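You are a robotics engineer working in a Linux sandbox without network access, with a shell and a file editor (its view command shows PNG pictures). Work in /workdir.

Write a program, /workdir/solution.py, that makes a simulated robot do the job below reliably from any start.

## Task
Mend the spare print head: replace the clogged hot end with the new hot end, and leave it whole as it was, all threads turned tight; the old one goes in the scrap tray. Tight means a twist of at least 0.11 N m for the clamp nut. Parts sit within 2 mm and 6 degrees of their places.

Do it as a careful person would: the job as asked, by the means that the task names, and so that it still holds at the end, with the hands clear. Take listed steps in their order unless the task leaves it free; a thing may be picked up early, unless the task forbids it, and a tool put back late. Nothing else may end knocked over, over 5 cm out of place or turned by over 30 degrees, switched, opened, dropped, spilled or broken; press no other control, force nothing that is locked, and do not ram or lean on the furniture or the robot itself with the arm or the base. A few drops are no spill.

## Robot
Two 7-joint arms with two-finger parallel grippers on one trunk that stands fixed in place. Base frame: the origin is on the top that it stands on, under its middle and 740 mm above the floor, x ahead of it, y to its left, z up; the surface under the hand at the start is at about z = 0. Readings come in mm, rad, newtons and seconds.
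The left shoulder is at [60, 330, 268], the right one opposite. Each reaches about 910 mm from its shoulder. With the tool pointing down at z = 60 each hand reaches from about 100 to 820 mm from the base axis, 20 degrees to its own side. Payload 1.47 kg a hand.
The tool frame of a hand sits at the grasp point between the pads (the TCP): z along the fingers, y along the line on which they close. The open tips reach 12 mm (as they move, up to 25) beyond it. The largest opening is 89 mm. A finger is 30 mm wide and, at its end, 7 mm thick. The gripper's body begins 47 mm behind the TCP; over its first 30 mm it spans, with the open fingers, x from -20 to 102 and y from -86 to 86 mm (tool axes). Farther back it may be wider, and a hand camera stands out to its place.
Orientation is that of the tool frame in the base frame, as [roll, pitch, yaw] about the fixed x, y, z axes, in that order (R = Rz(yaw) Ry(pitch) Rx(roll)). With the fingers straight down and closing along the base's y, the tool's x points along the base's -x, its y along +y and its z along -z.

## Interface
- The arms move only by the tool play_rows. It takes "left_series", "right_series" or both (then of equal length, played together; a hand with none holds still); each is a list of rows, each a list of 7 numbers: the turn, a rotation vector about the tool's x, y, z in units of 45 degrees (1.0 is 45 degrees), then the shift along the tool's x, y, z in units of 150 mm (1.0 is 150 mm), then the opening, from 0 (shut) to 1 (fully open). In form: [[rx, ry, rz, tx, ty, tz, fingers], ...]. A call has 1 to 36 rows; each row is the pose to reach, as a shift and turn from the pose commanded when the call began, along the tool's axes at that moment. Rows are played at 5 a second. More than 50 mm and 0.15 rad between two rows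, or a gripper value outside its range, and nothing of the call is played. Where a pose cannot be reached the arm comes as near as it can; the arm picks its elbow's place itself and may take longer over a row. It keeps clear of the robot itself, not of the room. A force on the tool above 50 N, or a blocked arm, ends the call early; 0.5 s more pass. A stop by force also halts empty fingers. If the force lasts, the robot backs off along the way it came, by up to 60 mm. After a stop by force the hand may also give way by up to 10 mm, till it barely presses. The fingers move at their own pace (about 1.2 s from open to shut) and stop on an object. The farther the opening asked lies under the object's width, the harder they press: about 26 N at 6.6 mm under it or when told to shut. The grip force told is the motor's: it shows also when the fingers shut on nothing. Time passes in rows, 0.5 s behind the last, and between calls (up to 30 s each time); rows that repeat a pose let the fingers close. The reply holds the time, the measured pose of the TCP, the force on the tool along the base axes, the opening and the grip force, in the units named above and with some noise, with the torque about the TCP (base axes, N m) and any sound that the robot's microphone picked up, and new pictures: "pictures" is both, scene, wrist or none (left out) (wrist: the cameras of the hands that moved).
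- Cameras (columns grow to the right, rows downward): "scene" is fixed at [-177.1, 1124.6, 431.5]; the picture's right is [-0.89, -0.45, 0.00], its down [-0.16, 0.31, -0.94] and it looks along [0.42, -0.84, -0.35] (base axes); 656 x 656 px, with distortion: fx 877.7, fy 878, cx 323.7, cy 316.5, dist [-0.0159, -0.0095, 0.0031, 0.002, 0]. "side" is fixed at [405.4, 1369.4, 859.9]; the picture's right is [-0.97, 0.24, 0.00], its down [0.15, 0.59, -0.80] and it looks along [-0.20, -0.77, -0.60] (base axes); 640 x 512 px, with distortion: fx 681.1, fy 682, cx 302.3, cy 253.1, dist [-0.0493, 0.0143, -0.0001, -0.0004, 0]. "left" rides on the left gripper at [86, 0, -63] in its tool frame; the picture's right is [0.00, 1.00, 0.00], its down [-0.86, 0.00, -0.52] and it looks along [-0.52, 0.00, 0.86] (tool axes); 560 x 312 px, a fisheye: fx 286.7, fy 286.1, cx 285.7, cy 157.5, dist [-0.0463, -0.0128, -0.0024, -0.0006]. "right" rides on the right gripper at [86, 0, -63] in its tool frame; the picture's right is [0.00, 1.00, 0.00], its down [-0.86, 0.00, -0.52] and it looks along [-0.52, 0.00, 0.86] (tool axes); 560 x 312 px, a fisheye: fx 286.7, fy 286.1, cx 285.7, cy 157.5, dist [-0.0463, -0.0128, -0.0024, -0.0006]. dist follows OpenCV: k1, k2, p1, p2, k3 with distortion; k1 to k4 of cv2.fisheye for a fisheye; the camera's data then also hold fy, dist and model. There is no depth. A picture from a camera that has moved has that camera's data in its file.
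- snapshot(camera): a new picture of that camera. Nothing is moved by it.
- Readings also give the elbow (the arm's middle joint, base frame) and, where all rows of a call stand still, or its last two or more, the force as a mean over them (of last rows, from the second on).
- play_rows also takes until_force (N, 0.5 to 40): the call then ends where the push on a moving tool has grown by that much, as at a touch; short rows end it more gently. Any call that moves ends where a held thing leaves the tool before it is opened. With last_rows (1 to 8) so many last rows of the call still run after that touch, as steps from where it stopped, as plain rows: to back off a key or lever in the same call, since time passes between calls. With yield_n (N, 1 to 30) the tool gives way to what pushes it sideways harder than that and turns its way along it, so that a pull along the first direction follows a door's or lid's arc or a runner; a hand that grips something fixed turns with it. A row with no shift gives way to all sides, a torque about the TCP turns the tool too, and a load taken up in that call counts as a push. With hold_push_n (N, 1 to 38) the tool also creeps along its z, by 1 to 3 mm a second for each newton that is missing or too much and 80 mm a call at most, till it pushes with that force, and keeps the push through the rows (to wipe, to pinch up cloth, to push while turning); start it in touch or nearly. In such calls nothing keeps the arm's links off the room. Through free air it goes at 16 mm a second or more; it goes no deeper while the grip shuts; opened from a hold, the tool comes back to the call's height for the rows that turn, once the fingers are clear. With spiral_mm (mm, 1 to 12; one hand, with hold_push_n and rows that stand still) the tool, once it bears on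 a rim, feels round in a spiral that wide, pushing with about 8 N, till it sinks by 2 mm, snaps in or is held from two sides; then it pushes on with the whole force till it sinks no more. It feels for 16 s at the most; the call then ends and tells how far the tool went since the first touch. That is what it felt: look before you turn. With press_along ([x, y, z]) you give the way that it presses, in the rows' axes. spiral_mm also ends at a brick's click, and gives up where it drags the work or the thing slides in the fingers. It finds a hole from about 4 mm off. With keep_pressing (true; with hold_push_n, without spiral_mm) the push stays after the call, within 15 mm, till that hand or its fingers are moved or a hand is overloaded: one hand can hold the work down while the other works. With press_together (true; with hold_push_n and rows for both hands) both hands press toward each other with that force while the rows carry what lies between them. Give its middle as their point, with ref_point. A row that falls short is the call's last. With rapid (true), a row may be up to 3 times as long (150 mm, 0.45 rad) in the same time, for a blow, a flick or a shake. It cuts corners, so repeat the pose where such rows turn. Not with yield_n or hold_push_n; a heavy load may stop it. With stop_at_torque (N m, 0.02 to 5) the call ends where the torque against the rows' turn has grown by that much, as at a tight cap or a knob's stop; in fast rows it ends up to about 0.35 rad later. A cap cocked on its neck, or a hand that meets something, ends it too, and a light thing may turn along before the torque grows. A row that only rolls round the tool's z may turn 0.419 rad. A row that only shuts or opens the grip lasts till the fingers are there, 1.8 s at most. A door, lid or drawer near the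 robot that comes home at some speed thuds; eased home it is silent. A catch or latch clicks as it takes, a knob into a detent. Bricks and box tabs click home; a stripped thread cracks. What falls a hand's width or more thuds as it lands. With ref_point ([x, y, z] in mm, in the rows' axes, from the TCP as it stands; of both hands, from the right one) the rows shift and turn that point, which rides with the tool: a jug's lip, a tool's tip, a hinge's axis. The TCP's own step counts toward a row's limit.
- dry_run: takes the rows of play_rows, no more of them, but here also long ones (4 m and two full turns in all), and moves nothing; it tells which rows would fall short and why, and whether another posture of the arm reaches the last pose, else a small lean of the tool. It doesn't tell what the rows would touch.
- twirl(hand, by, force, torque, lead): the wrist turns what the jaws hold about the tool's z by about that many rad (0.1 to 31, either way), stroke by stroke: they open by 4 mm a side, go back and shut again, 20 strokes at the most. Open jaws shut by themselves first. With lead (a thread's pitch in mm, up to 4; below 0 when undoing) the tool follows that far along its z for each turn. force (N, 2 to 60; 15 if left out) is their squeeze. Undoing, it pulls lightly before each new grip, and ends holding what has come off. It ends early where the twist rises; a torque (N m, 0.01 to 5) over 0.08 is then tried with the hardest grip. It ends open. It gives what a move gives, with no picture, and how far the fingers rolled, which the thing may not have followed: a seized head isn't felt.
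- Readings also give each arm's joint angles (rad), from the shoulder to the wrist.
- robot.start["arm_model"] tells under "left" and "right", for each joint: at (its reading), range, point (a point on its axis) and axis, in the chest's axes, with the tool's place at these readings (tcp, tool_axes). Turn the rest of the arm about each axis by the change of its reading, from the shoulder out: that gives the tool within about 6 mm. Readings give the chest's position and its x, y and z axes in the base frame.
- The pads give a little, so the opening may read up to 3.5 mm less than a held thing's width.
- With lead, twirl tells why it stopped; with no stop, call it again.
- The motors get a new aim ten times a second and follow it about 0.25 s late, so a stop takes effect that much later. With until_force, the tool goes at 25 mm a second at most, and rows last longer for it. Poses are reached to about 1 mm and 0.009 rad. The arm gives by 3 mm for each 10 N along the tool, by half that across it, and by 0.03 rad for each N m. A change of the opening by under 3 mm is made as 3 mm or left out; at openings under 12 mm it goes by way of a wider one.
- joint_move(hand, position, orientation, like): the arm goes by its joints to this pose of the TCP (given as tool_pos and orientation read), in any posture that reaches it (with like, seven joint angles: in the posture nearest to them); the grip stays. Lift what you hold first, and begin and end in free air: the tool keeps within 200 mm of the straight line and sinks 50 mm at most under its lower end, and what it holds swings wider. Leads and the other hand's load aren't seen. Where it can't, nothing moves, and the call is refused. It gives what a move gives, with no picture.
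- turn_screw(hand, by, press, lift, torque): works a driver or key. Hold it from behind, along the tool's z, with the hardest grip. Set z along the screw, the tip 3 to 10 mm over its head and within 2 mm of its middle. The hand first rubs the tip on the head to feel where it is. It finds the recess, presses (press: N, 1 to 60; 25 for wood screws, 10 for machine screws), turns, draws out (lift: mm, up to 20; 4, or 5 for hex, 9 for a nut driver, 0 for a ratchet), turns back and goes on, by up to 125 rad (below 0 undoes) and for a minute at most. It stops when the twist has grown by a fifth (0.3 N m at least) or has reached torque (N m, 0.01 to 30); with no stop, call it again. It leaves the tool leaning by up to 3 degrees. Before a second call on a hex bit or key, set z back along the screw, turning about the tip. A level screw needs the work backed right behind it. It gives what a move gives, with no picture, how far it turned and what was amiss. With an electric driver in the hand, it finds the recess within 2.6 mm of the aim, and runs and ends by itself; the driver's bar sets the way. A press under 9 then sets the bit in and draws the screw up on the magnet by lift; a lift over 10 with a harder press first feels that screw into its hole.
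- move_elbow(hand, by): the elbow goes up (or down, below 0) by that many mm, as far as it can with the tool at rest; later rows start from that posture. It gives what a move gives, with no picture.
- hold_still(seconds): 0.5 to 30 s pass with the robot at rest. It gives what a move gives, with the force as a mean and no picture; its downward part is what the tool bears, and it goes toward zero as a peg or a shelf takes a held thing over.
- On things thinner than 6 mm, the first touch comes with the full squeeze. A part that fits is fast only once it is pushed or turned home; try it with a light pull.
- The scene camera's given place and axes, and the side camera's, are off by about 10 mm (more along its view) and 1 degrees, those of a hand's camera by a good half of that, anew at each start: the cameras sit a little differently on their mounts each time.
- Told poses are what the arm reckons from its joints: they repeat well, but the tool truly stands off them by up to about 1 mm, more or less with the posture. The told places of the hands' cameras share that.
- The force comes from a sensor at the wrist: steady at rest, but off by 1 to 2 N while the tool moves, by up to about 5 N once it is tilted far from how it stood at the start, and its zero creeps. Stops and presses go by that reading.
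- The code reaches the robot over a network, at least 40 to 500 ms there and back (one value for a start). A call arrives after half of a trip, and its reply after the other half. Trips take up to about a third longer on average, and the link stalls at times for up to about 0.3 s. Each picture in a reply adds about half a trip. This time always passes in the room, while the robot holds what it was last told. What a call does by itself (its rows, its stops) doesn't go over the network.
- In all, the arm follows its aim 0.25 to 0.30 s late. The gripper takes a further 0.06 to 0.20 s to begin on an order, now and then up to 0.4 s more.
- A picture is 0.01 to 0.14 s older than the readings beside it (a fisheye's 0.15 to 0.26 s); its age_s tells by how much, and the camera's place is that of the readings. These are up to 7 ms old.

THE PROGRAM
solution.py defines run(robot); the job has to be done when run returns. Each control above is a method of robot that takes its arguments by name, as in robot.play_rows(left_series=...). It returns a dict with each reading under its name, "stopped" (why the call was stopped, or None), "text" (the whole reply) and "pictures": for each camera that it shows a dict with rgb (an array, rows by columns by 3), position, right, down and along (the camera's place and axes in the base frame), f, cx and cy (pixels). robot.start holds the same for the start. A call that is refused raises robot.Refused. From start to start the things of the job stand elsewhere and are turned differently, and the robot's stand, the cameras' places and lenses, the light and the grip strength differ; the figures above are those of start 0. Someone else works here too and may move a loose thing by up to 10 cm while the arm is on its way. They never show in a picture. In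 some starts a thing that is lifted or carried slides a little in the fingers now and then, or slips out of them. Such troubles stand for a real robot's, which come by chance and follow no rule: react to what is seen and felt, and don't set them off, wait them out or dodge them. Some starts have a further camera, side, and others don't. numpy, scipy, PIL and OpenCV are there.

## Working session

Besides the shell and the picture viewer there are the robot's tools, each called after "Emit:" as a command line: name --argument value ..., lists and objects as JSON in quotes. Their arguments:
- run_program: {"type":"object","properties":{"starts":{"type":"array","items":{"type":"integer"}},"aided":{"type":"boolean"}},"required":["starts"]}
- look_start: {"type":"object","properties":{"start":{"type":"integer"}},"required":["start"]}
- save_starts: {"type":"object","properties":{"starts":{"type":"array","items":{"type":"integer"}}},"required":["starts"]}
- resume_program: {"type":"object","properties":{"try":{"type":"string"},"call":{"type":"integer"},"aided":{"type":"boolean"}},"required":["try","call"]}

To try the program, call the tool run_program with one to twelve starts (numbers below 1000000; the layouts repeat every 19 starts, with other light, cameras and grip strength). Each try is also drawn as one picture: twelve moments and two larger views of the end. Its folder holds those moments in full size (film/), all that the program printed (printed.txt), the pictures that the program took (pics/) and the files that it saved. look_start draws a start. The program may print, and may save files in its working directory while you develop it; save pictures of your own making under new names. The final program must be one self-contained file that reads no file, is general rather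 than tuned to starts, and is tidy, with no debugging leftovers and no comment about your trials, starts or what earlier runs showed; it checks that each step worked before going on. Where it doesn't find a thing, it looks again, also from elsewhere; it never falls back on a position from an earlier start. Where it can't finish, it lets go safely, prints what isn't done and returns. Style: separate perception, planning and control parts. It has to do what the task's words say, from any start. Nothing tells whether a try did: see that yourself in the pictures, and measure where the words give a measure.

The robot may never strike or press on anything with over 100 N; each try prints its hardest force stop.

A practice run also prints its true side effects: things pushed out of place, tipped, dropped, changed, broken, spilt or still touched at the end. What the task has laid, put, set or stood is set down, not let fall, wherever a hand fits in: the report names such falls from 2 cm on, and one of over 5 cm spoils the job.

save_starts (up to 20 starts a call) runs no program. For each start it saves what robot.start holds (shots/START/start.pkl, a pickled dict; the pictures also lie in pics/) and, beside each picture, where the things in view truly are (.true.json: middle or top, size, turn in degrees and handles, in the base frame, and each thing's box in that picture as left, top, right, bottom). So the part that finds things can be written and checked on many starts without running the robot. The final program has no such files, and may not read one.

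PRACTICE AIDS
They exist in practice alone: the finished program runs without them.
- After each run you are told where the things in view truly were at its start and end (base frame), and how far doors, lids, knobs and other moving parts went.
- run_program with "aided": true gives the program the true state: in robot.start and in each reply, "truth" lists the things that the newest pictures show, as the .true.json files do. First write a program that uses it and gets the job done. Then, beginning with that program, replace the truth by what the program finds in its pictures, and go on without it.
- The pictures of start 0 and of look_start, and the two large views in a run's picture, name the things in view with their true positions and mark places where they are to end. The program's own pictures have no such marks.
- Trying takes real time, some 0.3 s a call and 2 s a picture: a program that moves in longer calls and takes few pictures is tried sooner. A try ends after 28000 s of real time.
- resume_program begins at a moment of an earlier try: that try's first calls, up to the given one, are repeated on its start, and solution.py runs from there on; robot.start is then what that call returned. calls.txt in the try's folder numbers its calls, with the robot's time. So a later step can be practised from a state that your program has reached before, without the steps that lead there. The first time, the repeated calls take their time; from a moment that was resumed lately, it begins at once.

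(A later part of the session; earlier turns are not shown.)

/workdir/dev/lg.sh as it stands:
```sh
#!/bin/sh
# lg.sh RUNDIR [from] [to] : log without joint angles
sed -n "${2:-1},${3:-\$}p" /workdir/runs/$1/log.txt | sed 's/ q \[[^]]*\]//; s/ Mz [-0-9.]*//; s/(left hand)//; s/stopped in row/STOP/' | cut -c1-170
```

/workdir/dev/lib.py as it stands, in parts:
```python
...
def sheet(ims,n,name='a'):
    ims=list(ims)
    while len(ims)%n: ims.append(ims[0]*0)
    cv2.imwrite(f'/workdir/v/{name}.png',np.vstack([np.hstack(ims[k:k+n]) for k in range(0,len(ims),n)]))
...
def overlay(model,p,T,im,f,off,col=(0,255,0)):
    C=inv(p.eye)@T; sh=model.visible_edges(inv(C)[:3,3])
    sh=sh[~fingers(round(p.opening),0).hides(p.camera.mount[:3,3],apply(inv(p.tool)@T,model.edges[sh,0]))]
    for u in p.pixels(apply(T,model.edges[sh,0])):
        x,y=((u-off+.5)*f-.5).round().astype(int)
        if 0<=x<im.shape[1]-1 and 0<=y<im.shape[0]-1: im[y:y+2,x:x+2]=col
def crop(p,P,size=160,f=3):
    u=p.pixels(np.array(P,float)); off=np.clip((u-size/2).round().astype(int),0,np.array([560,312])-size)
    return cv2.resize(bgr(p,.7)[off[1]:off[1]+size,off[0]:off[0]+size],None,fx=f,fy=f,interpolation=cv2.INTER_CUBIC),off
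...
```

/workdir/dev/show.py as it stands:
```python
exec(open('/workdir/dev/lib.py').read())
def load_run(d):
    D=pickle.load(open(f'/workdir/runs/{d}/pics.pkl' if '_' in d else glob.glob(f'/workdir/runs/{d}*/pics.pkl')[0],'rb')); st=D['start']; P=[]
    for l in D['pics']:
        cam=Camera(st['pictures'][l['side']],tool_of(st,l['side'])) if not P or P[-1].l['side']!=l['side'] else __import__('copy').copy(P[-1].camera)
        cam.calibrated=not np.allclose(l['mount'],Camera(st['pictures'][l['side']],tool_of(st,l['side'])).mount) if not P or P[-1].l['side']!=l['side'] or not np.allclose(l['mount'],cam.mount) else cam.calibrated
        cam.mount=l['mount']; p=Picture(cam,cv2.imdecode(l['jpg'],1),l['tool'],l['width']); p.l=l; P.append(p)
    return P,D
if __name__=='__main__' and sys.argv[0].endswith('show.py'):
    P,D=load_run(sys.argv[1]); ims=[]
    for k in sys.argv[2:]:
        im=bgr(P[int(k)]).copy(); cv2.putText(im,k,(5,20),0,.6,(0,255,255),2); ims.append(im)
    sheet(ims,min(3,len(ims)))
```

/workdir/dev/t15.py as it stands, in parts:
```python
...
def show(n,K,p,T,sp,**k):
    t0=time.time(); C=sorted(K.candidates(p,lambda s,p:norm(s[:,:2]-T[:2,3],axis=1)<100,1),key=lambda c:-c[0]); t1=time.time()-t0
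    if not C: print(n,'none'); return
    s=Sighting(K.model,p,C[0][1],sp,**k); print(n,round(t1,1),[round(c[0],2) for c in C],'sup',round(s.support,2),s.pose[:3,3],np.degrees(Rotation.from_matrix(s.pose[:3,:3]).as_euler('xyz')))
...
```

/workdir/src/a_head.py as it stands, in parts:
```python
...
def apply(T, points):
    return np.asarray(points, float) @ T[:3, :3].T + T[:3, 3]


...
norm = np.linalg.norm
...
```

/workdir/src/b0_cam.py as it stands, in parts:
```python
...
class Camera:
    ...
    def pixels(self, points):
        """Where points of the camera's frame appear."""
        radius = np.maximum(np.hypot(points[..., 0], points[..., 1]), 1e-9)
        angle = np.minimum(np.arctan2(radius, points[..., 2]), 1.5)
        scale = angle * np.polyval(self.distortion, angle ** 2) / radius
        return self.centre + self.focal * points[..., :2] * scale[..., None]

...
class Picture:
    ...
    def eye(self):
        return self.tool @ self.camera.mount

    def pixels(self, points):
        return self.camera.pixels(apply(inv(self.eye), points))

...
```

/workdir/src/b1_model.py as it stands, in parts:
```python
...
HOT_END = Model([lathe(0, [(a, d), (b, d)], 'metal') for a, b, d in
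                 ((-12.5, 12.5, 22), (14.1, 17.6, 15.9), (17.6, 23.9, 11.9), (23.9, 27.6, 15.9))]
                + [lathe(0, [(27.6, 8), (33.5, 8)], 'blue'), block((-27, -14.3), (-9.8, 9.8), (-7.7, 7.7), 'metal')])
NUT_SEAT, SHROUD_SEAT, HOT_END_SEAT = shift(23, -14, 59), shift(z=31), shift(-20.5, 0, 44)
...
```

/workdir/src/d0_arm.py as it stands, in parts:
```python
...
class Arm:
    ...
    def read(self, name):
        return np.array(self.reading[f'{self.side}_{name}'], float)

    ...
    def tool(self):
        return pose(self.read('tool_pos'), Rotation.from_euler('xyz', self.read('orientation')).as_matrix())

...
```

View /workdir/v/a.png

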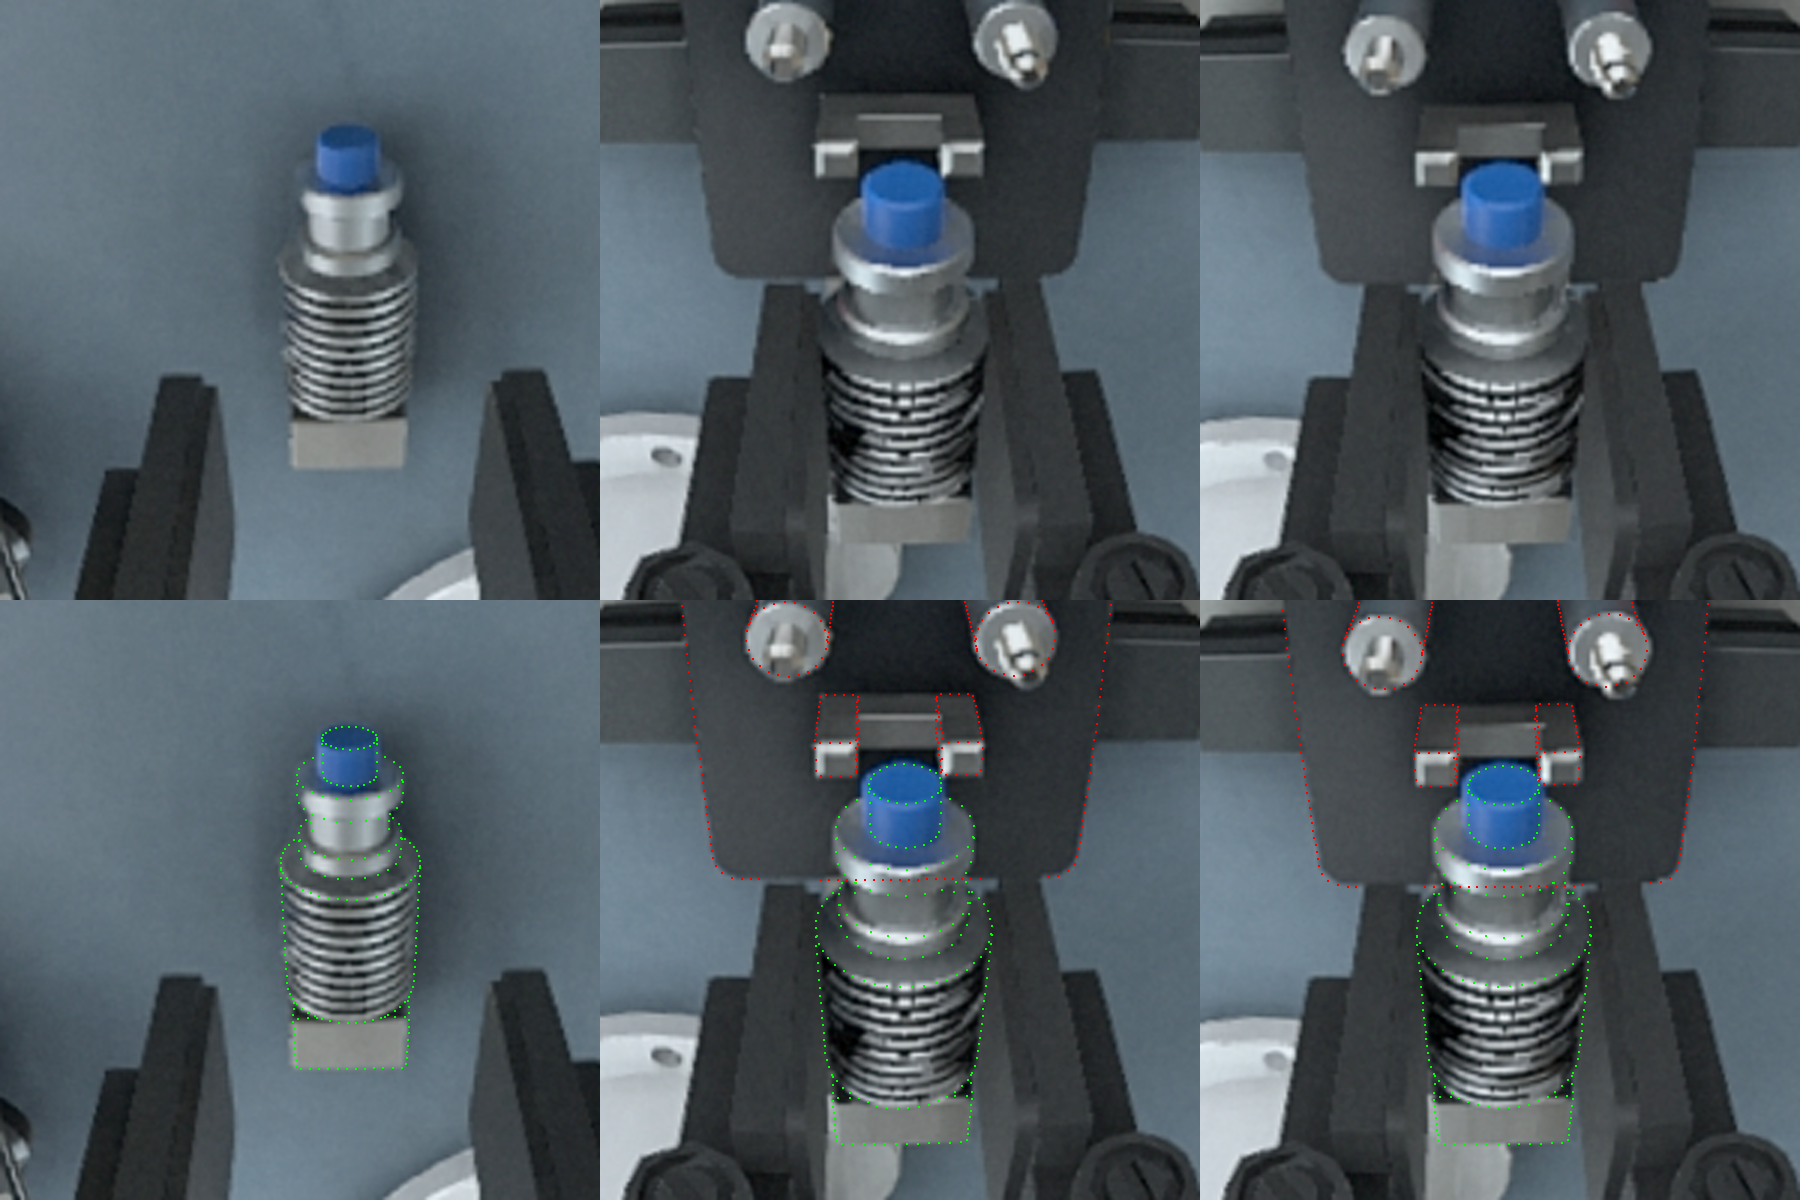

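```bash
cd /workdir && grep -h "until': 3.5" runs/017_*/log.txt | sed 's/.*err //' | tr '\n' ' '; echo; dev/lg.sh 017_start0 | sed -n '/^shift_part clamp_nut/,$p' | head -42 | cut -c1-140; echo ...; dev/lg.sh 017_start0 | grep -E "lower|measure_held|inspect|shift_part"
```

```text
[-0.6, -0.3, 1.9] [0.2, 0.1, 1.8] [-0.0, 0.2, 2.7] [0.6, 0.1, 13.7] [0.6, 0.5, 12.3] [0.5, -0.1, 2.5] [0.5, 0.1, 1.9] [0.3, 0.1, 1.5] [-0.7, -0.1, 1.2] [-0.4, 0.3, 1.7] [0.9, -0.3, 1.4] [0.6, -0.0, 7.2] [0.6, 0.0, 7.3] [0.6, 0.3, 7.3] [0.7, -0.7, 7.3] [0.6, -0.2, 7.7] [0.3, -0.5, 8.3] [0.6, -0.1, 7.5] [0.7, -1.0, 7.4] [-0.1, 0.4, 8.1] [-0.5, -0.3, 1.7] [-0.0, 0.5, 2.2] [0.7, 0.2, 2.4] [0.5, -0.3, 1.5] 
shift_part clamp_nut  -> None 
 unscrew  -> None 
  #76 t140 p2 [212.7, 597.9, 146.9] yaw 120 w 31.2 F [0.2, 0.2, 0.1]  err [-0.0, -0.0, 0.5]
  reach_over_nut  -> [(-0.00 0.00 38.50 | 180.0 0.0 -100.0),-2.60] 
   travel [90] [print_head] -> 13
  home_in clamp_nut (-0.00 0.00 38.50 | 180.0 0.0 -100.0) -> True 
   sight_head pic16 -> (229.99 370.47 -0.14 | -0.0 0.0 -0.0) 
   #85 t159 p2 {'until': 8}[252.5, 357.1, 132.3] yaw -100 w 31.2 F [-0.2, 0.2, 0.2]  err [-0.5, 0.6, -0.1]
   sight_head pic17 -> (229.66 370.62 -0.10 | -0.0 0.0 -0.1) 
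   #88 t163 p2 {'until': 8}[252.9, 356.4, 109.5] yaw -100 w 31.2 F [0.1, 0.4, 0.3]  err [0.3, -0.2, 0.1]
   #89 t165 p10 {'until': 5}[253.0, 356.5, 97.8] yaw -100 w 31.2 F [0.0, 0.4, 0.2]  err [0.4, -0.1, 0.4]
  regrip_nut (252.64 356.58 97.39 | 180.0 -0.0 -100.1) -> [-0.1, 0.2, 0.1] 
   #90 t167 p3 [253.1, 356.6, 97.8] yaw -100 w 31.2 F [-0.1, 0.2, 0.1]  err [0.5, 0.0, 0.4]
   shut_on clamp_nut -> True 
    #91 t168 p2 [253.1, 356.6, 97.8] yaw -100 w 20.7 F [-0.4, 0.1, 0.6]  err [0.5, 0.0, 0.4]
  #92 t173 p20 [252.7, 356.0, 98.2] yaw 49 w 20.7 F [0.9, -2.4, -2.3]  err [0.1, -0.6, -1.7]
  regrip_nut (252.64 356.58 97.39 | 180.0 -0.0 -100.1) -> [0.1, 0.3, 0.3] 
   #93 t175 p2 [253.2, 356.9, 100.4] yaw 49 w 30.8 F [-0.2, 0.3, 0.3]  err [0.6, 0.3, 0.5]
   #94 t177 p9 [252.9, 356.8, 97.5] yaw -100 w 30.8 F [0.1, 0.3, 0.3]  err [0.3, 0.2, 0.1]
   shut_on clamp_nut -> True 
    #95 t179 p2 [253.1, 356.8, 97.5] yaw -100 w 21.3 F [1.2, 0.0, 0.3]  err [0.5, 0.2, 0.1]
  #96 t184 p20 [252.5, 355.9, 97.8] yaw 49 w 21.3 F [-1.1, -4.7, -2.7]  err [-0.1, -0.7, -2.1]
  regrip_nut (252.64 356.58 97.39 | 180.0 -0.0 -100.1) -> [0.1, 0.5, 0.2] 
   #97 t186 p2 [252.5, 355.9, 97.7] yaw 49 w 31.2 F [-0.1, 0.4, 0.1]  err [-0.1, -0.7, -2.2]
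   #98 t189 p9 [253.3, 357.0, 97.6] yaw -100 w 31.2 F [0.1, 0.5, 0.2]  err [0.7, 0.4, 0.2]
   shut_on clamp_nut -> True 
    #99 t190 p2 [253.1, 357.0, 97.7] yaw -100 w 21.3 F [-0.7, 0.1, 0.4]  err [0.5, 0.4, 0.3]
  #100 t195 p20 [252.4, 355.8, 98.1] yaw 49 w 21.3 F [-0.5, -3.6, -3.0]  err [-0.2, -0.8, -1.8]
  regrip_nut (252.64 356.58 97.39 | 180.0 -0.0 -100.1) -> [-0.1, 0.2, 0.1] 
   #101 t197 p2 [252.4, 355.8, 98.1] yaw 50 w 30.8 F [0.1, 0.2, 0.1]  err [-0.2, -0.8, -1.8]
   #102 t200 p9 [253.2, 357.3, 97.7] yaw -100 w 30.8 F [-0.1, 0.2, 0.1]  err [0.6, 0.7, 0.3]
   shut_on clamp_nut -> True 
    #103 t202 p2 [253.3, 357.3, 97.7] yaw -100 w 20.7 F [1.1, 0.5, 0.0]  err [0.7, 0.7, 0.3]
  #104 t207 p20 [252.6, 355.8, 98.2] yaw 49 w 20.7 F [0.2, -4.1, -3.1]  err [-0.0, -0.8, -1.7]
  regrip_nut (252.64 356.58 97.39 | 180.0 -0.0 -100.1) -> [-0.1, 0.4, 0.0] 
   #105 t209 p2 [252.6, 355.8, 98.2] yaw 49 w 30.8 F [0.1, 0.2, 0.2]  err [-0.0, -0.8, -1.7]
   #106 t211 p9 [253.0, 356.9, 97.3] yaw -100 w 30.8 F [-0.1, 0.4, 0.0]  err [0.4, 0.3, -0.1]
   shut_on clamp_nut -> True 
    #107 t213 p2 [253.0, 356.9, 97.3] yaw -100 w 21.3 F [0.1, 0.2, -0.1]  err [0.4, 0.3, -0.1]
  #108 t218 p20 [252.6, 355.9, 97.7] yaw 49 w 21.3 F [0.5, -4.1, -5.5]  err [-0.0, -0.7, -2.2]
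  regrip_nut (252.64 356.58 97.39 | 180.0 -0.0 -100.1) -> [-0.1, 0.4, 0.0] 
   #109 t220 p2 [252.6, 355.9, 97.7] yaw 49 w 31.2 F [0.1, 0.2, 0.1]  err [-0.0, -0.7, -2.2]
...
shift_part clamp_nut  -> None 
   measure_held pic18 -> True [0.52, -0.04, 4.46, 0.06, 1.24, 0.01] sup 0.66
   lower (319.06 449.16 34.02 | 179.9 -1.2 45.0) 5 2 -> -0.12 
shift_part fan_shroud  -> None 
   measure_held pic22 -> True [-0.59, 0.17, 0.47, 0.2, 0.13, -0.14] sup 0.80
   lower (300.31 189.59 36.50 | 179.8 -0.1 -44.9) 5 2 -> -0.20 
shift_part clogged_end  -> None 
   measure_held pic26 -> True [-0.52, -0.04, 0.71, 2.16, 0.23, 0.26] sup 0.63
   lower (231.31 569.99 33.69 | 177.8 -0.2 -87.4) 5 2 -> 0.71 
shift_part new_end  -> None 
   measure_held pic34 -> True [5.23, -0.19, -0.74, 2.43, -14.35, 0.72] sup 0.40
   measure_held pic35 -> True [4.91, 0.09, -1.15, 9.28, -14.35, 1.02] sup 0.52
   lower (209.80 370.97 64.95 | 175.9 14.3 -0.7) 12 1.50 -> 12.25 
   measure_held pic36 -> True [3.12, 0.31, -2.69, 11.16, -14.45, 1.04] sup 0.52
   lower (212.25 370.73 66.16 | 176.0 14.4 -0.6) 12 1.50 -> 10.84 
   measure_held pic37 -> True [0.4, 0.35, -0.63, 11.15, -1.68, -1.21] sup 0.42
   lower (209.17 370.80 64.04 | 176.0 1.6 1.4) 12 1.50 -> 0.96 
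   inspect new_end -> [-0.17, 0.09, -0.09, -6.67, 1.13, 0.12] 
  inspect new_end -> [0.17, 0.1, 0.15, 2.53, 0.67, -0.27] 
  inspect new_end -> [-0.03, 0.11, -0.03, 1.54, 0.83, -0.24] 
shift_part fan_shroud  -> None 
   measure_held pic43 -> True [-0.38, 0.05, -0.35, 0.05, 0.03, -0.1] sup 0.74
   measure_held pic44 -> True [-0.14, 0.01, -0.18, 0.05, -0.18, -0.08] sup 0.75
   lower (216.10 369.82 68.05 | 179.9 0.2 0.1) 12 1.50 -> 0.45 
   inspect fan_shroud -> [-0.03, -0.19, 0.05, -0.69, 0.52, 0.45] 
shift_part clamp_nut  -> None 
  measure_held pic48 -> True [-1.15, 0.05, -0.47, -0.07, 1.32, -0.01] sup 0.70
   measure_held pic49 -> True [-0.3, 0.11, 0.03, -0.2, 0.36, 0.02] sup 0.65
   lower (253.20 355.79 102.26 | -179.8 -0.4 40.0) 12 1.50 -> 0.04 
  inspect clamp_nut -> [0.02, -0.01, 0.82, -0.99, 0.89, 0.29] 
```

```bash
cd /workdir && dev/lg.sh 017_start0 | sed -n '/fit_nut/,$p' | grep -v -E "shut_on|regrip| p2 " | cut -c1-150; grep -c joint_move runs/017_start0/calls.txt; grep -E "^(shift_part|get_ready| survey| calibrate| confirm)|^ *#" runs/017_start0/log.txt | awk '/^ *#/{t=$2} !/^ *#/{print t, $1, $2}'
```

```text
 fit_nut clamp_nut -> True 
  reach_over_nut  -> [(-0.00 0.00 38.50 | 180.0 0.0 40.0),2.60] 
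   travel [90] [print_head] -> 2
  measure_held pic48 -> True [-1.15, 0.05, -0.47, -0.07, 1.32, -0.01] sup 0.70
  insert clamp_nut (23.00 -14.00 59.00 | 0.0 0.0 40.0) -> (230.00 369.95 -0.21 | 0.0 0.0 -0.0) 
   #335 t665 p3 [253.3, 356.3, 126.0] yaw 40 w 20.7 F [-0.5, 0.1, -0.3]  err [0.1, 0.2, 0.0]
   measure_held pic49 -> True [-0.3, 0.11, 0.03, -0.2, 0.36, 0.02] sup 0.65
   sight_head pic49 -> (230.00 369.95 -0.21 | 0.0 0.0 -0.0) 
   lower (253.20 355.79 102.26 | -179.8 -0.4 40.0) 12 1.50 -> 0.04 
    #339 t674 p24 {'until': 3.5}[253.5, 355.9, 102.3] yaw 40 w 20.7 F [-0.8, 0.1, 0.2] STOP 22 : force err [0.3, 0.1, 1.5]
  #340 t680 p27 {'stop_': 0.1}[252.6, 355.6, 101.7] yaw -109 w 20.7 F [-1.1, 0.1, -0.1]  err [-0.1, -0.4, 0.4]
  #341 t682 p7 {'until': 3}[252.7, 355.6, 101.7] yaw -109 w 20.7 F [-1.2, -0.2, -0.2] STOP 5 : force err [-0.0, -0.4, -2.6]
   #344 t687 p9 [253.0, 356.0, 97.7] yaw 40 w 31.2 F [-0.7, 0.0, -0.2]  err [0.0, 0.1, 0.4]
  #346 t697 p20 {'stop_': 0.07}[252.9, 355.5, 97.2] yaw -109 w 21.3 F [-3.6, -1.0, 0.6]  err [-0.1, -0.4, 0.4]
   #348 t701 p9 [253.1, 356.5, 97.9] yaw 40 w 30.4 F [-0.6, -0.1, -0.4]  err [0.1, 0.6, 0.6]
  #350 t708 p20 {'stop_': 0.07}[252.9, 355.6, 97.4] yaw -109 w 20.7 F [-2.9, -2.3, 1.2]  err [-0.1, -0.3, 0.6]
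   #352 t713 p9 [253.3, 356.2, 97.1] yaw 40 w 30.8 F [-0.5, 0.0, -0.2]  err [0.3, 0.3, -0.2]
  #354 t720 p20 {'stop_': 0.07}[252.9, 355.4, 96.5] yaw -109 w 20.7 F [-1.8, -4.2, 1.2]  err [-0.1, -0.5, -0.3]
   #356 t725 p9 [253.4, 356.0, 97.4] yaw 40 w 30.8 F [-0.7, -0.1, -0.3]  err [0.4, 0.1, 0.1]
  #358 t731 p20 {'stop_': 0.07}[252.8, 355.7, 96.9] yaw -109 w 21.3 F [-2.8, -2.0, 1.0]  err [-0.2, -0.2, 0.1]
   #360 t736 p9 [253.4, 356.0, 97.2] yaw 40 w 30.8 F [-0.7, 0.2, -0.1]  err [0.4, 0.1, -0.1]
  #362 t742 p20 {'stop_': 0.07}[253.0, 355.5, 96.9] yaw -109 w 20.7 F [-3.5, -2.3, 0.3]  err [0.0, -0.4, 0.1]
   #364 t746 p9 [253.7, 356.2, 97.4] yaw 40 w 30.8 F [-0.7, 0.1, -0.1]  err [0.7, 0.3, 0.1]
  #366 t754 p20 {'stop_': 0.07}[252.6, 355.6, 97.0] yaw -109 w 21.3 F [-2.8, -1.9, 1.0]  err [-0.4, -0.3, 0.2]
   #368 t758 p9 [253.3, 356.4, 97.1] yaw 40 w 30.8 F [-0.7, -0.1, -0.2]  err [0.3, 0.5, -0.2]
  #370 t765 p20 {'stop_': 0.07}[252.6, 355.5, 96.5] yaw -109 w 20.7 F [-2.9, -2.6, 1.2]  err [-0.4, -0.4, -0.3]
   #372 t769 p9 [253.0, 356.0, 97.5] yaw 40 w 30.4 F [-0.6, -0.1, -0.2]  err [0.0, 0.1, 0.2]
  #374 t778 p20 {'stop_': 0.07}[253.1, 355.7, 97.0] yaw -109 w 20.7 F [-3.1, -1.7, 0.3]  err [0.1, -0.2, 0.2]
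   #376 t782 p9 [253.2, 356.4, 97.5] yaw 40 w 30.8 F [-0.5, 0.1, 0.0]  err [0.2, 0.5, 0.2]
  #378 t791 p20 {'stop_': 0.07}[252.8, 355.6, 97.0] yaw -109 w 21.3 F [-3.5, -2.1, 0.6]  err [-0.2, -0.3, 0.2]
   #380 t795 p9 [253.4, 355.8, 97.5] yaw 40 w 31.2 F [-0.6, 0.0, 0.0]  err [0.4, -0.1, 0.2]
  #382 t803 p20 {'stop_': 0.07}[252.9, 355.7, 97.1] yaw -109 w 20.7 F [-3.7, -1.4, 1.0]  err [-0.1, -0.2, 0.3]
   #384 t808 p9 [253.0, 356.6, 97.5] yaw 40 w 30.8 F [-0.5, 0.0, 0.0]  err [0.0, 0.7, 0.2]
  #386 t815 p20 {'stop_': 0.07}[252.6, 355.5, 97.2] yaw -109 w 21.3 F [-1.0, -4.5, 1.4]  err [-0.4, -0.4, 0.4]
   #388 t820 p9 [253.4, 356.5, 97.5] yaw 40 w 30.8 F [-0.6, 0.0, 0.0]  err [0.4, 0.6, 0.2]
  #390 t828 p20 {'stop_': 0.07}[252.7, 355.1, 97.0] yaw -109 w 21.3 F [-0.2, -3.9, 0.5]  err [-0.3, -0.8, 0.2]
   #392 t832 p9 [253.2, 356.5, 97.0] yaw 40 w 31.2 F [-0.8, 0.0, -0.1]  err [0.2, 0.6, -0.3]
  #394 t840 p20 {'stop_': 0.07}[252.9, 355.5, 97.5] yaw -109 w 20.7 F [-2.7, -1.4, 0.6]  err [-0.1, -0.4, 0.7]
   #396 t845 p9 [253.6, 356.3, 97.0] yaw 40 w 30.8 F [-0.8, -0.1, -0.1]  err [0.6, 0.4, -0.3]
  #398 t849 p20 {'stop_': 0.07}[253.7, 355.5, 96.9] yaw -21 w 21.3 F [-0.9, -0.4, 0.2] STOP 10 : the torque grew by the amount asked err [0.7, -0.4, 0
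   #400 t852 p5 [253.0, 356.6, 97.3] yaw 40 w 30.8 F [-0.5, 0.1, -0.3]  err [0.0, 0.7, 0.0]
  #402 t865 p31 {'stop_': 0.187}[252.7, 356.2, 97.0] yaw -28 w 20.7 F [-0.4, -0.2, 0.2]  err [-0.3, 0.3, 0.1]
   #404 t868 p5 [252.9, 356.2, 97.6] yaw 40 w 31.2 F [-0.7, -0.1, 0.0]  err [-0.1, 0.3, 0.3]
  #406 t871 p21 {'stop_': 0.132}[253.0, 356.1, 97.6] yaw 39 w 20.7 F [-0.9, 0.2, 0.2] STOP 2 : the torque grew by the amount asked err [0.0, 0.2, 0.6]
  inspect clamp_nut -> [0.02, -0.01, 0.82, -0.99, 0.89, 0.29] 
   #408 t875 p5 [253.3, 356.0, 127.6] yaw 40 w 30.8 F [-0.6, -0.1, 0.0]  err [0.3, -0.1, 0.0]
   sight_head pic50 -> (230.30 370.00 0.17 | 0.0 0.0 0.1) 
withdraw  -> None 
 travel [36] -> 1
84
 get_ready ->
 survey ->
 calibrate print_head
 confirm new_end
 confirm scrap_tray
 shift_part clamp_nut
t354 shift_part fan_shroud
t403 shift_part clogged_end
t462 shift_part new_end
t580 shift_part fan_shroud
t626 shift_part clamp_nut
```

```bash
cd /workdir && dev/lg.sh 017_start0 | sed -n '/shift_part new_end/,/fit_hot_end/p' | cut -c1-150; python3 - <<'E'
exec(open('/workdir/dev/show.py').read().split("if __name__")[0])
P,D=load_run('017_start0')
ims=[]
for k in (34,35,36,37):
    p=P[k]; T=p.tool@P[k+1].l['held']
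    im,off=crop(p,T[:3,3]+(6,0,0),150,3); 
    im2=im.copy(); overlay(HOT_END,p,T,im2,3,off)
    ims+=[im,im2]
    print(k,T[:3,3],[(t['centre'],t['yaw'],t['tilt'],t['foot_top_z']) for t in p.l['truth'] if 'new' in t['name']])
sheet(ims[::2]+ims[1::2],4)
E
```

```text
shift_part new_end  -> None 
 pick new_end !! Slipped('the new hot end slipped out of the fingers')
  #217 t465 p4 [231.7, 570.3, 139.9] yaw -87 w 34.4 F [-0.6, 0.1, -0.2]  err [0.4, 0.3, -0.1]
  travel [5] [new_end] -> 4
  home_in new_end (-0.00 4.64 20.75 | 167.4 0.0 -0.0) -> True 
   spot pic28  -> S (319.12 323.31 10.91 | 0.0 0.0 -115.5) sup 0.59
   #222 t475 p4 {'until': 8}[322.9, 321.2, 66.9] yaw -115 w 34.4 F [-0.6, 0.1, -0.1]  err [-0.4, -0.1, 0.2]
   spot pic29  -> S (319.03 323.34 10.91 | 0.0 0.0 -115.8) sup 0.59
   #225 t478 p2 {'until': 8}[323.1, 321.6, 43.8] yaw -116 w 34.4 F [-0.5, 0.1, 0.3]  err [-0.1, 0.3, 0.1]
   #226 t481 p9 {'until': 5}[323.2, 321.3, 31.8] yaw -116 w 34.4 F [-0.8, 0.1, -0.2]  err [-0.0, -0.0, 0.1]
  shut_on new_end -> True 
   #227 t483 p2 [323.1, 321.4, 31.8] yaw -116 w 21.7 F [-0.8, 0.0, -0.2]  err [-0.1, 0.1, 0.1]
  #228 t485 p8 {'until': 15}[323.4, 321.5, 52.1] yaw -116 w 21.7 F [-0.4, 0.1, -0.6]  err [0.2, 0.2, 0.4]
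  #229 t487 p5 [323.3, 321.8, 140.3] yaw -116 w 0.0 F [-0.5, 0.1, -0.1] heard: thud STOP 5 : the held thing left the tool err [0.1, 0.5, 0.3]
 #230 t489 p2 [323.3, 321.8, 140.1] yaw -116 w 34.0 F [-0.5, 0.3, 0.0]  err [0.0, 0.0, -0.2]
 search new_end -> None 
  travel [24] -> 9
  confirm new_end [pic30] -> True 
   travel [36] -> 8
   spot pic31  -> S (351.72 267.96 10.91 | 0.0 0.0 -87.3) sup 0.57
 pick new_end -> None 
  travel [5] [new_end] -> 1
  home_in new_end (0.00 -2.45 20.31 | -173.1 0.0 0.0) -> True 
   spot pic32  -> S (351.28 267.81 10.91 | 0.0 0.0 -86.3) sup 0.59
   #240 t506 p4 {'until': 8}[348.8, 267.9, 66.4] yaw -87 w 34.0 F [-0.3, 0.2, 0.0]  err [-0.0, 0.2, 0.2]
   spot pic33  -> S (351.33 268.25 10.91 | 0.0 0.0 -86.7) sup 0.65
   #243 t509 p2 {'until': 8}[348.3, 268.3, 43.4] yaw -87 w 34.0 F [-0.2, 0.3, 0.0]  err [-0.6, 0.2, 0.2]
   #244 t512 p10 {'until': 5}[349.5, 268.2, 31.5] yaw -87 w 34.0 F [-0.5, 0.3, 0.1]  err [0.6, 0.1, 0.3]
  shut_on new_end -> True 
   #245 t514 p2 [349.5, 268.2, 31.5] yaw -87 w 21.7 F [-0.5, 0.2, 0.3]  err [0.6, 0.1, 0.3]
  #246 t516 p8 {'until': 15}[348.8, 268.3, 51.0] yaw -87 w 21.7 F [-0.5, 0.1, -0.5]  err [-0.1, 0.2, -0.2]
  #247 t518 p5 [349.1, 268.4, 140.2] yaw -87 w 21.7 F [-0.4, 0.4, -0.4]  err [0.2, 0.3, 0.2]
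 fit_hot_end new_end -> True 
34 [214.86 370.   119.81] [([210.0, 371.0, 120.0], -89.0, 79, [107.0, 133.0])]
35 [208.98 370.06  71.1 ] [([205.0, 370.0, 73.0], -129.0, 73, [51.0, 94.0])]
36 [207.67 369.81  70.66] [([206.0, 370.0, 73.0], -126.0, 72, [51.0, 95.0])]Traceback (most recent call last):
  File "<stdin>", line 5, in <module>
ValueError: matmul: Input operand 1 does not have enough dimensions (has 0, gufunc core with signature (n?,k),(k,m?)->(n?,m?) requires 1)
```

View /workdir/v/a.png

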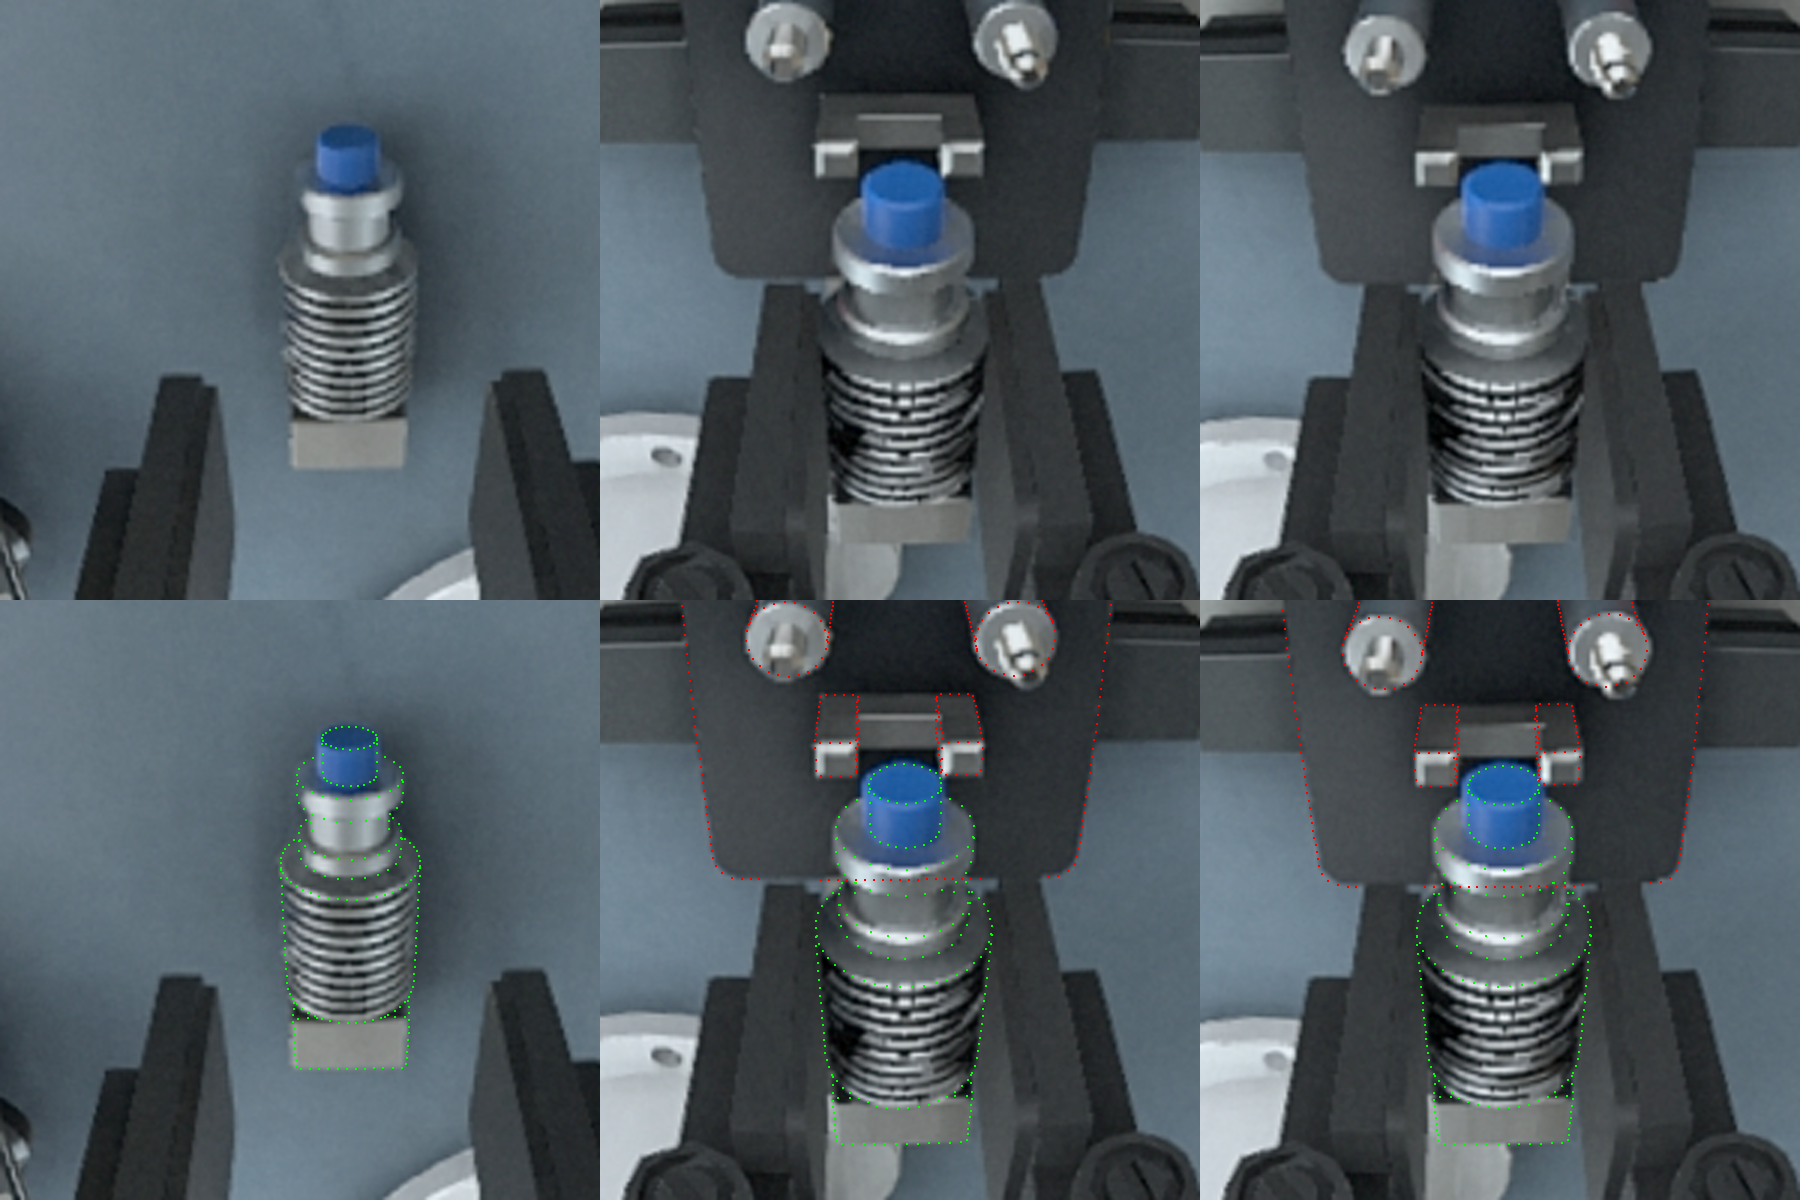

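```bash
cd /workdir && python3 - <<'E'
exec(open('/workdir/dev/show.py').read().split("if __name__")[0])
P,D=load_run('017_start0')
ims=[]
for k in (26,34,35,37):
    p=P[k]; H=P[k+1].l['held']; T=p.tool@(H if H is not None else p.l['held'])
    im,off=crop(p,T[:3,3]+(6,0,0)if k>30 else T[:3,3],150,3); 
    im2=im.copy(); overlay(HOT_END,p,T,im2,3,off)
    ims+=[im,im2]
    print(k,T[:3,3],[(t['centre'],t['yaw'],t['tilt'],t['foot_top_z']) for t in p.l['truth'] if 'hot' in t['name']])
sheet(ims[::2]+ims[1::2],4)
E
```

```text
26 [229.59 570.82 120.7 ] [([319.0, 323.0, 11.0], 154.0, 0, [0.0, 22.0]), ([229.0, 571.0, 121.0], -177.0, 3, [110.0, 133.0])]
34 [214.86 370.   119.81] [([210.0, 371.0, 120.0], -89.0, 79, [107.0, 133.0]), ([230.0, 570.0, 15.0], -177.0, 6, [3.0, 27.0])]
35 [208.98 370.06  71.1 ] [([205.0, 370.0, 73.0], -129.0, 73, [51.0, 94.0]), ([230.0, 570.0, 15.0], -177.0, 6, [3.0, 27.0])]
37 [210.51 369.94  72.28] [([208.0, 370.0, 75.0], -127.0, 72, [53.0, 97.0]), ([230.0, 570.0, 15.0], -177.0, 6, [3.0, 27.0])]
```

View /workdir/v/a.png

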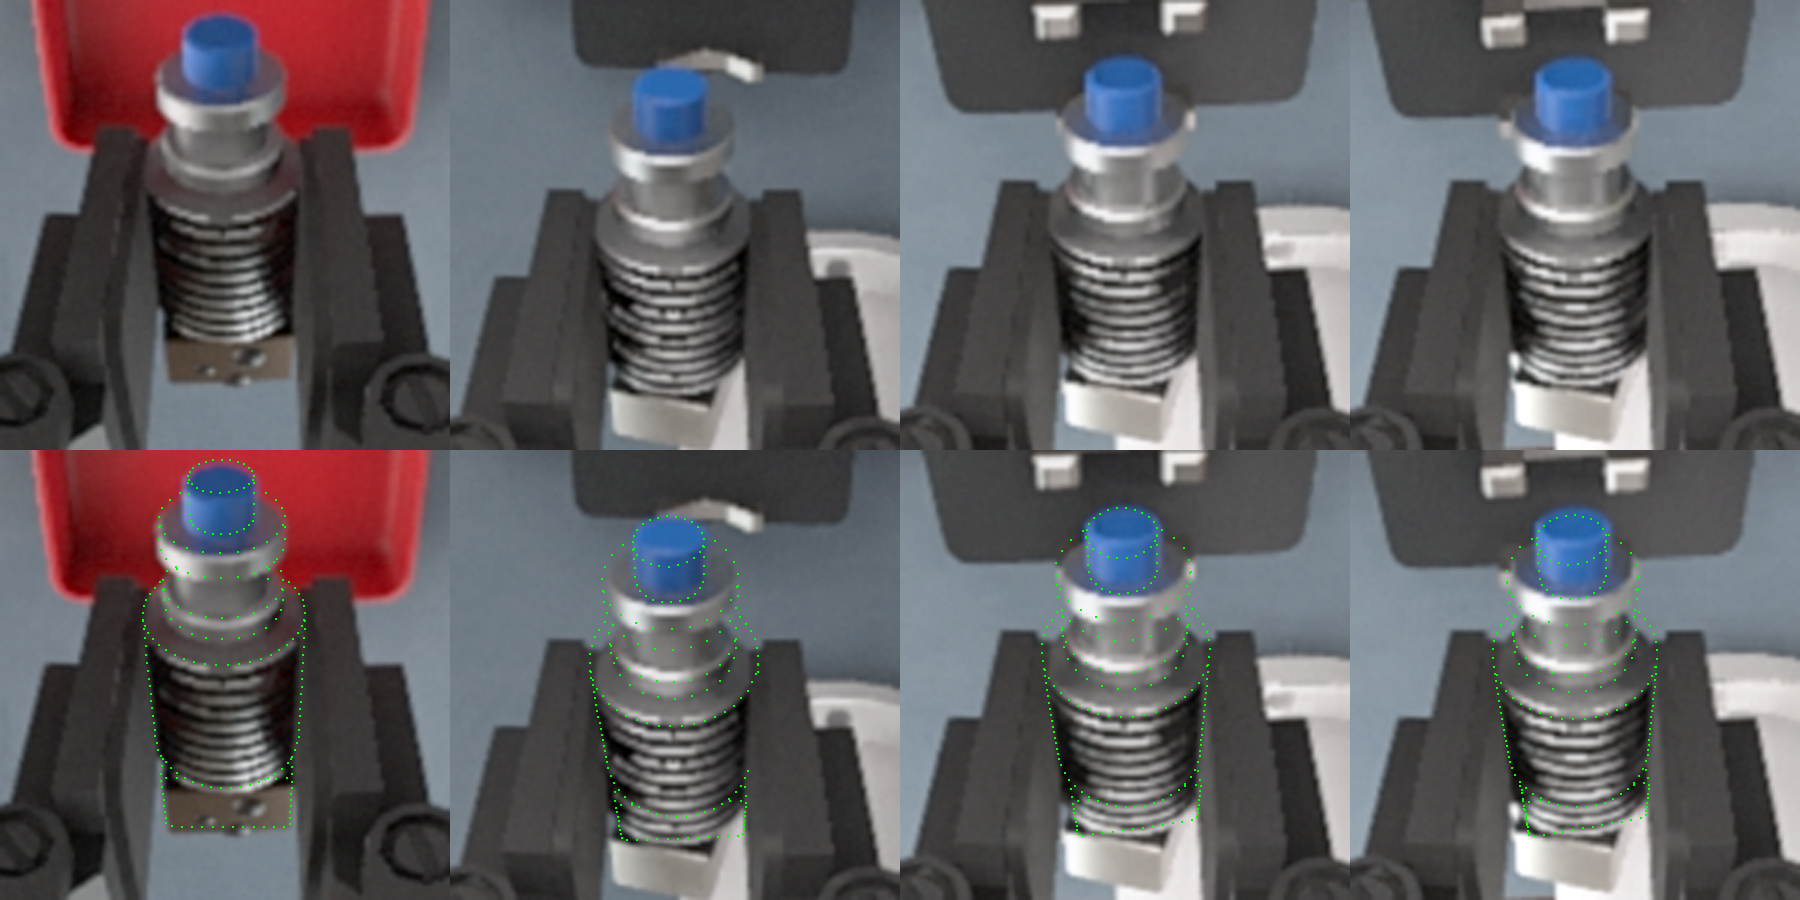

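```bash
cd /workdir && cat > dev/hot.py <<'E'
exec(open('/workdir/dev/show.py').read().split("if __name__")[0])
def hot_pics(runs):
    out=[]
    for r in runs:
        P,D=load_run(r)
        for k,p in enumerate(P):
            tr={t['name']:t for t in p.l['truth'] or []}
            at=p.l['at']
            for n in ('new hot end','clogged hot end'):
                if n in tr and p.camera.calibrated:
                    d=norm(np.array(tr[n]['centre'])-p.eye[:3,3])
                    u=p.pixels(np.array(tr[n]['centre'],float))
                    if d<200 and 60<u[0]<500 and 40<u[1]<290: out.append((r,k,p,n,tr[n],d))
    return out
E
python3 - <<'E'
exec(open('/workdir/dev/hot.py').read())
H=hot_pics(['016','017_start0','017_start5','017_start7'])
print([(r[-2:],k,n[0],int(d),t['centre'][2],t['tilt']) for r,k,p,n,t,d in H])
P,D=load_run('017_start5'); P9,_=load_run('016')
ims=[]
for p,T in ((P[29],P[30].l['at']['new hot end']),(P[31],P[31].tool@P[31].l['held']),(P9[25],P9[25].l['at']['print head']@HOT_END_SEAT)):
    im,off=crop(p,apply(T,(4,0,0)),150,6); im=im[:,150:750].copy(); ims.append(im)
sheet(ims,3)
E
```

```text
[('16', 16, 'c', 181, 44.0, 0), ('16', 17, 'c', 175, 44.0, 0), ('16', 20, 'c', 169, 44.0, 0), ('16', 21, 'c', 139, 44.0, 0), ('16', 24, 'c', 166, 44.0, 0), ('16', 25, 'c', 131, 44.0, 0), ('16', 26, 'c', 106, 122.0, 0), ('16', 27, 'c', 139, 15.0, 20), ('16', 28, 'n', 195, 11.0, 0), ('16', 29, 'n', 130, 11.0, 0), ('16', 30, 'n', 100, 121.0, 0), ('16', 31, 'n', 100, 74.0, 6), ('16', 32, 'n', 123, 44.0, 1), ('16', 35, 'n', 169, 44.0, 1), ('16', 36, 'n', 137, 44.0, 1), ('16', 37, 'n', 139, 44.0, 1), ('16', 40, 'n', 177, 44.0, 1), ('16', 41, 'n', 181, 44.0, 1), ('16', 42, 'n', 180, 44.0, 1), ('t0', 16, 'c', 195, 44.0, 0), ('t0', 17, 'c', 187, 44.0, 0),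 ('t0', 20, 'c', 190, 44.0, 0), ('t0', 21, 'c', 159, 44.0, 0), ('t0', 24, 'c', 187, 44.0, 0), ('t0', 25, 'c', 152, 44.0, 0), ('t0', 26, 'c', 124, 121.0, 3), ('t0', 27, 'c', 159, 15.0, 6), ('t0', 29, 'n', 153, 11.0, 0), ('t0', 33, 'n', 152, 11.0, 84), ('t0', 34, 'n', 124, 120.0, 79), ('t0', 35, 'n', 124, 73.0, 73), ('t0', 36, 'n', 124, 73.0, 72), ('t0', 37, 'n', 125, 75.0, 72), ('t0', 38, 'n', 148, 44.0, 68), ('t0', 39, 'n', 149, 44.0, 78), ('t0', 40, 'n', 149, 44.0, 78), ('t0', 43, 'n', 190, 44.0, 78), ('t0', 44, 'n', 153, 44.0, 78), ('t0', 45, 'n', 155, 44.0, 78), ('t0', 49, 'n', 193, 44.0, 78), ('t0', 50, 'n', 193, 44.0, 78), ('t5', 16, 'c', 170, 44.0, 0), ('t5', 17, 'c', 164, 44.0, 0), ('t5', 20, 'c', 180, 44.0, 0), ('t5', 21, 'c', 149, 44.0, 0), ('t5', 24, 'c', 177, 44.0, 0), ('t5', 25, 'c', 142, 44.0, 0), ('t5', 26, 'c', 115, 121.0, 6), ('t5', 27, 'c', 150, 15.0, 11), ('t5', 29, 'n', 142, 11.0, 0), ('t5', 30, 'n', 115, 121.0, 0), ('t5', 31, 'n', 116, 72.0, 1), ('t5', 32, 'n', 115, 73.0, 1), ('t5', 33, 'n', 115, 73.0, 1), ('t5', 34, 'n', 116, 72.0, 1), ('t5', 35, 'n', 115, 73.0, 1), ('t5', 36, 'n', 115, 74.0, 1), ('t5', 37, 'n', 116, 73.0, 2), ('t5', 38, 'n', 115, 73.0, 1), ('t5', 39, 'n', 115, 73.0, 1), ('t5', 40, 'n', 115, 121.0, 1), ('t5', 41, 'n', 149, 11.0, 10), ('t5', 41, 'c', 197, 15.0, 11), ('t7', 15, 'c', 173, 44.0, 0), ('t7', 16, 'c', 167, 44.0, 0), ('t7', 18, 'c', 94, 44.0, 0), ('t7', 19, 'c', 182, 44.0, 0), ('t7', 20, 'c', 153, 44.0, 0), ('t7', 21, 'c', 187, 44.0, 0), ('t7', 23, 'c', 179, 44.0, 0), ('t7', 24, 'c', 145, 44.0, 0), ('t7', 25, 'c', 120, 120.0, 0), ('t7', 26, 'c', 153, 11.0, 23)]
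```

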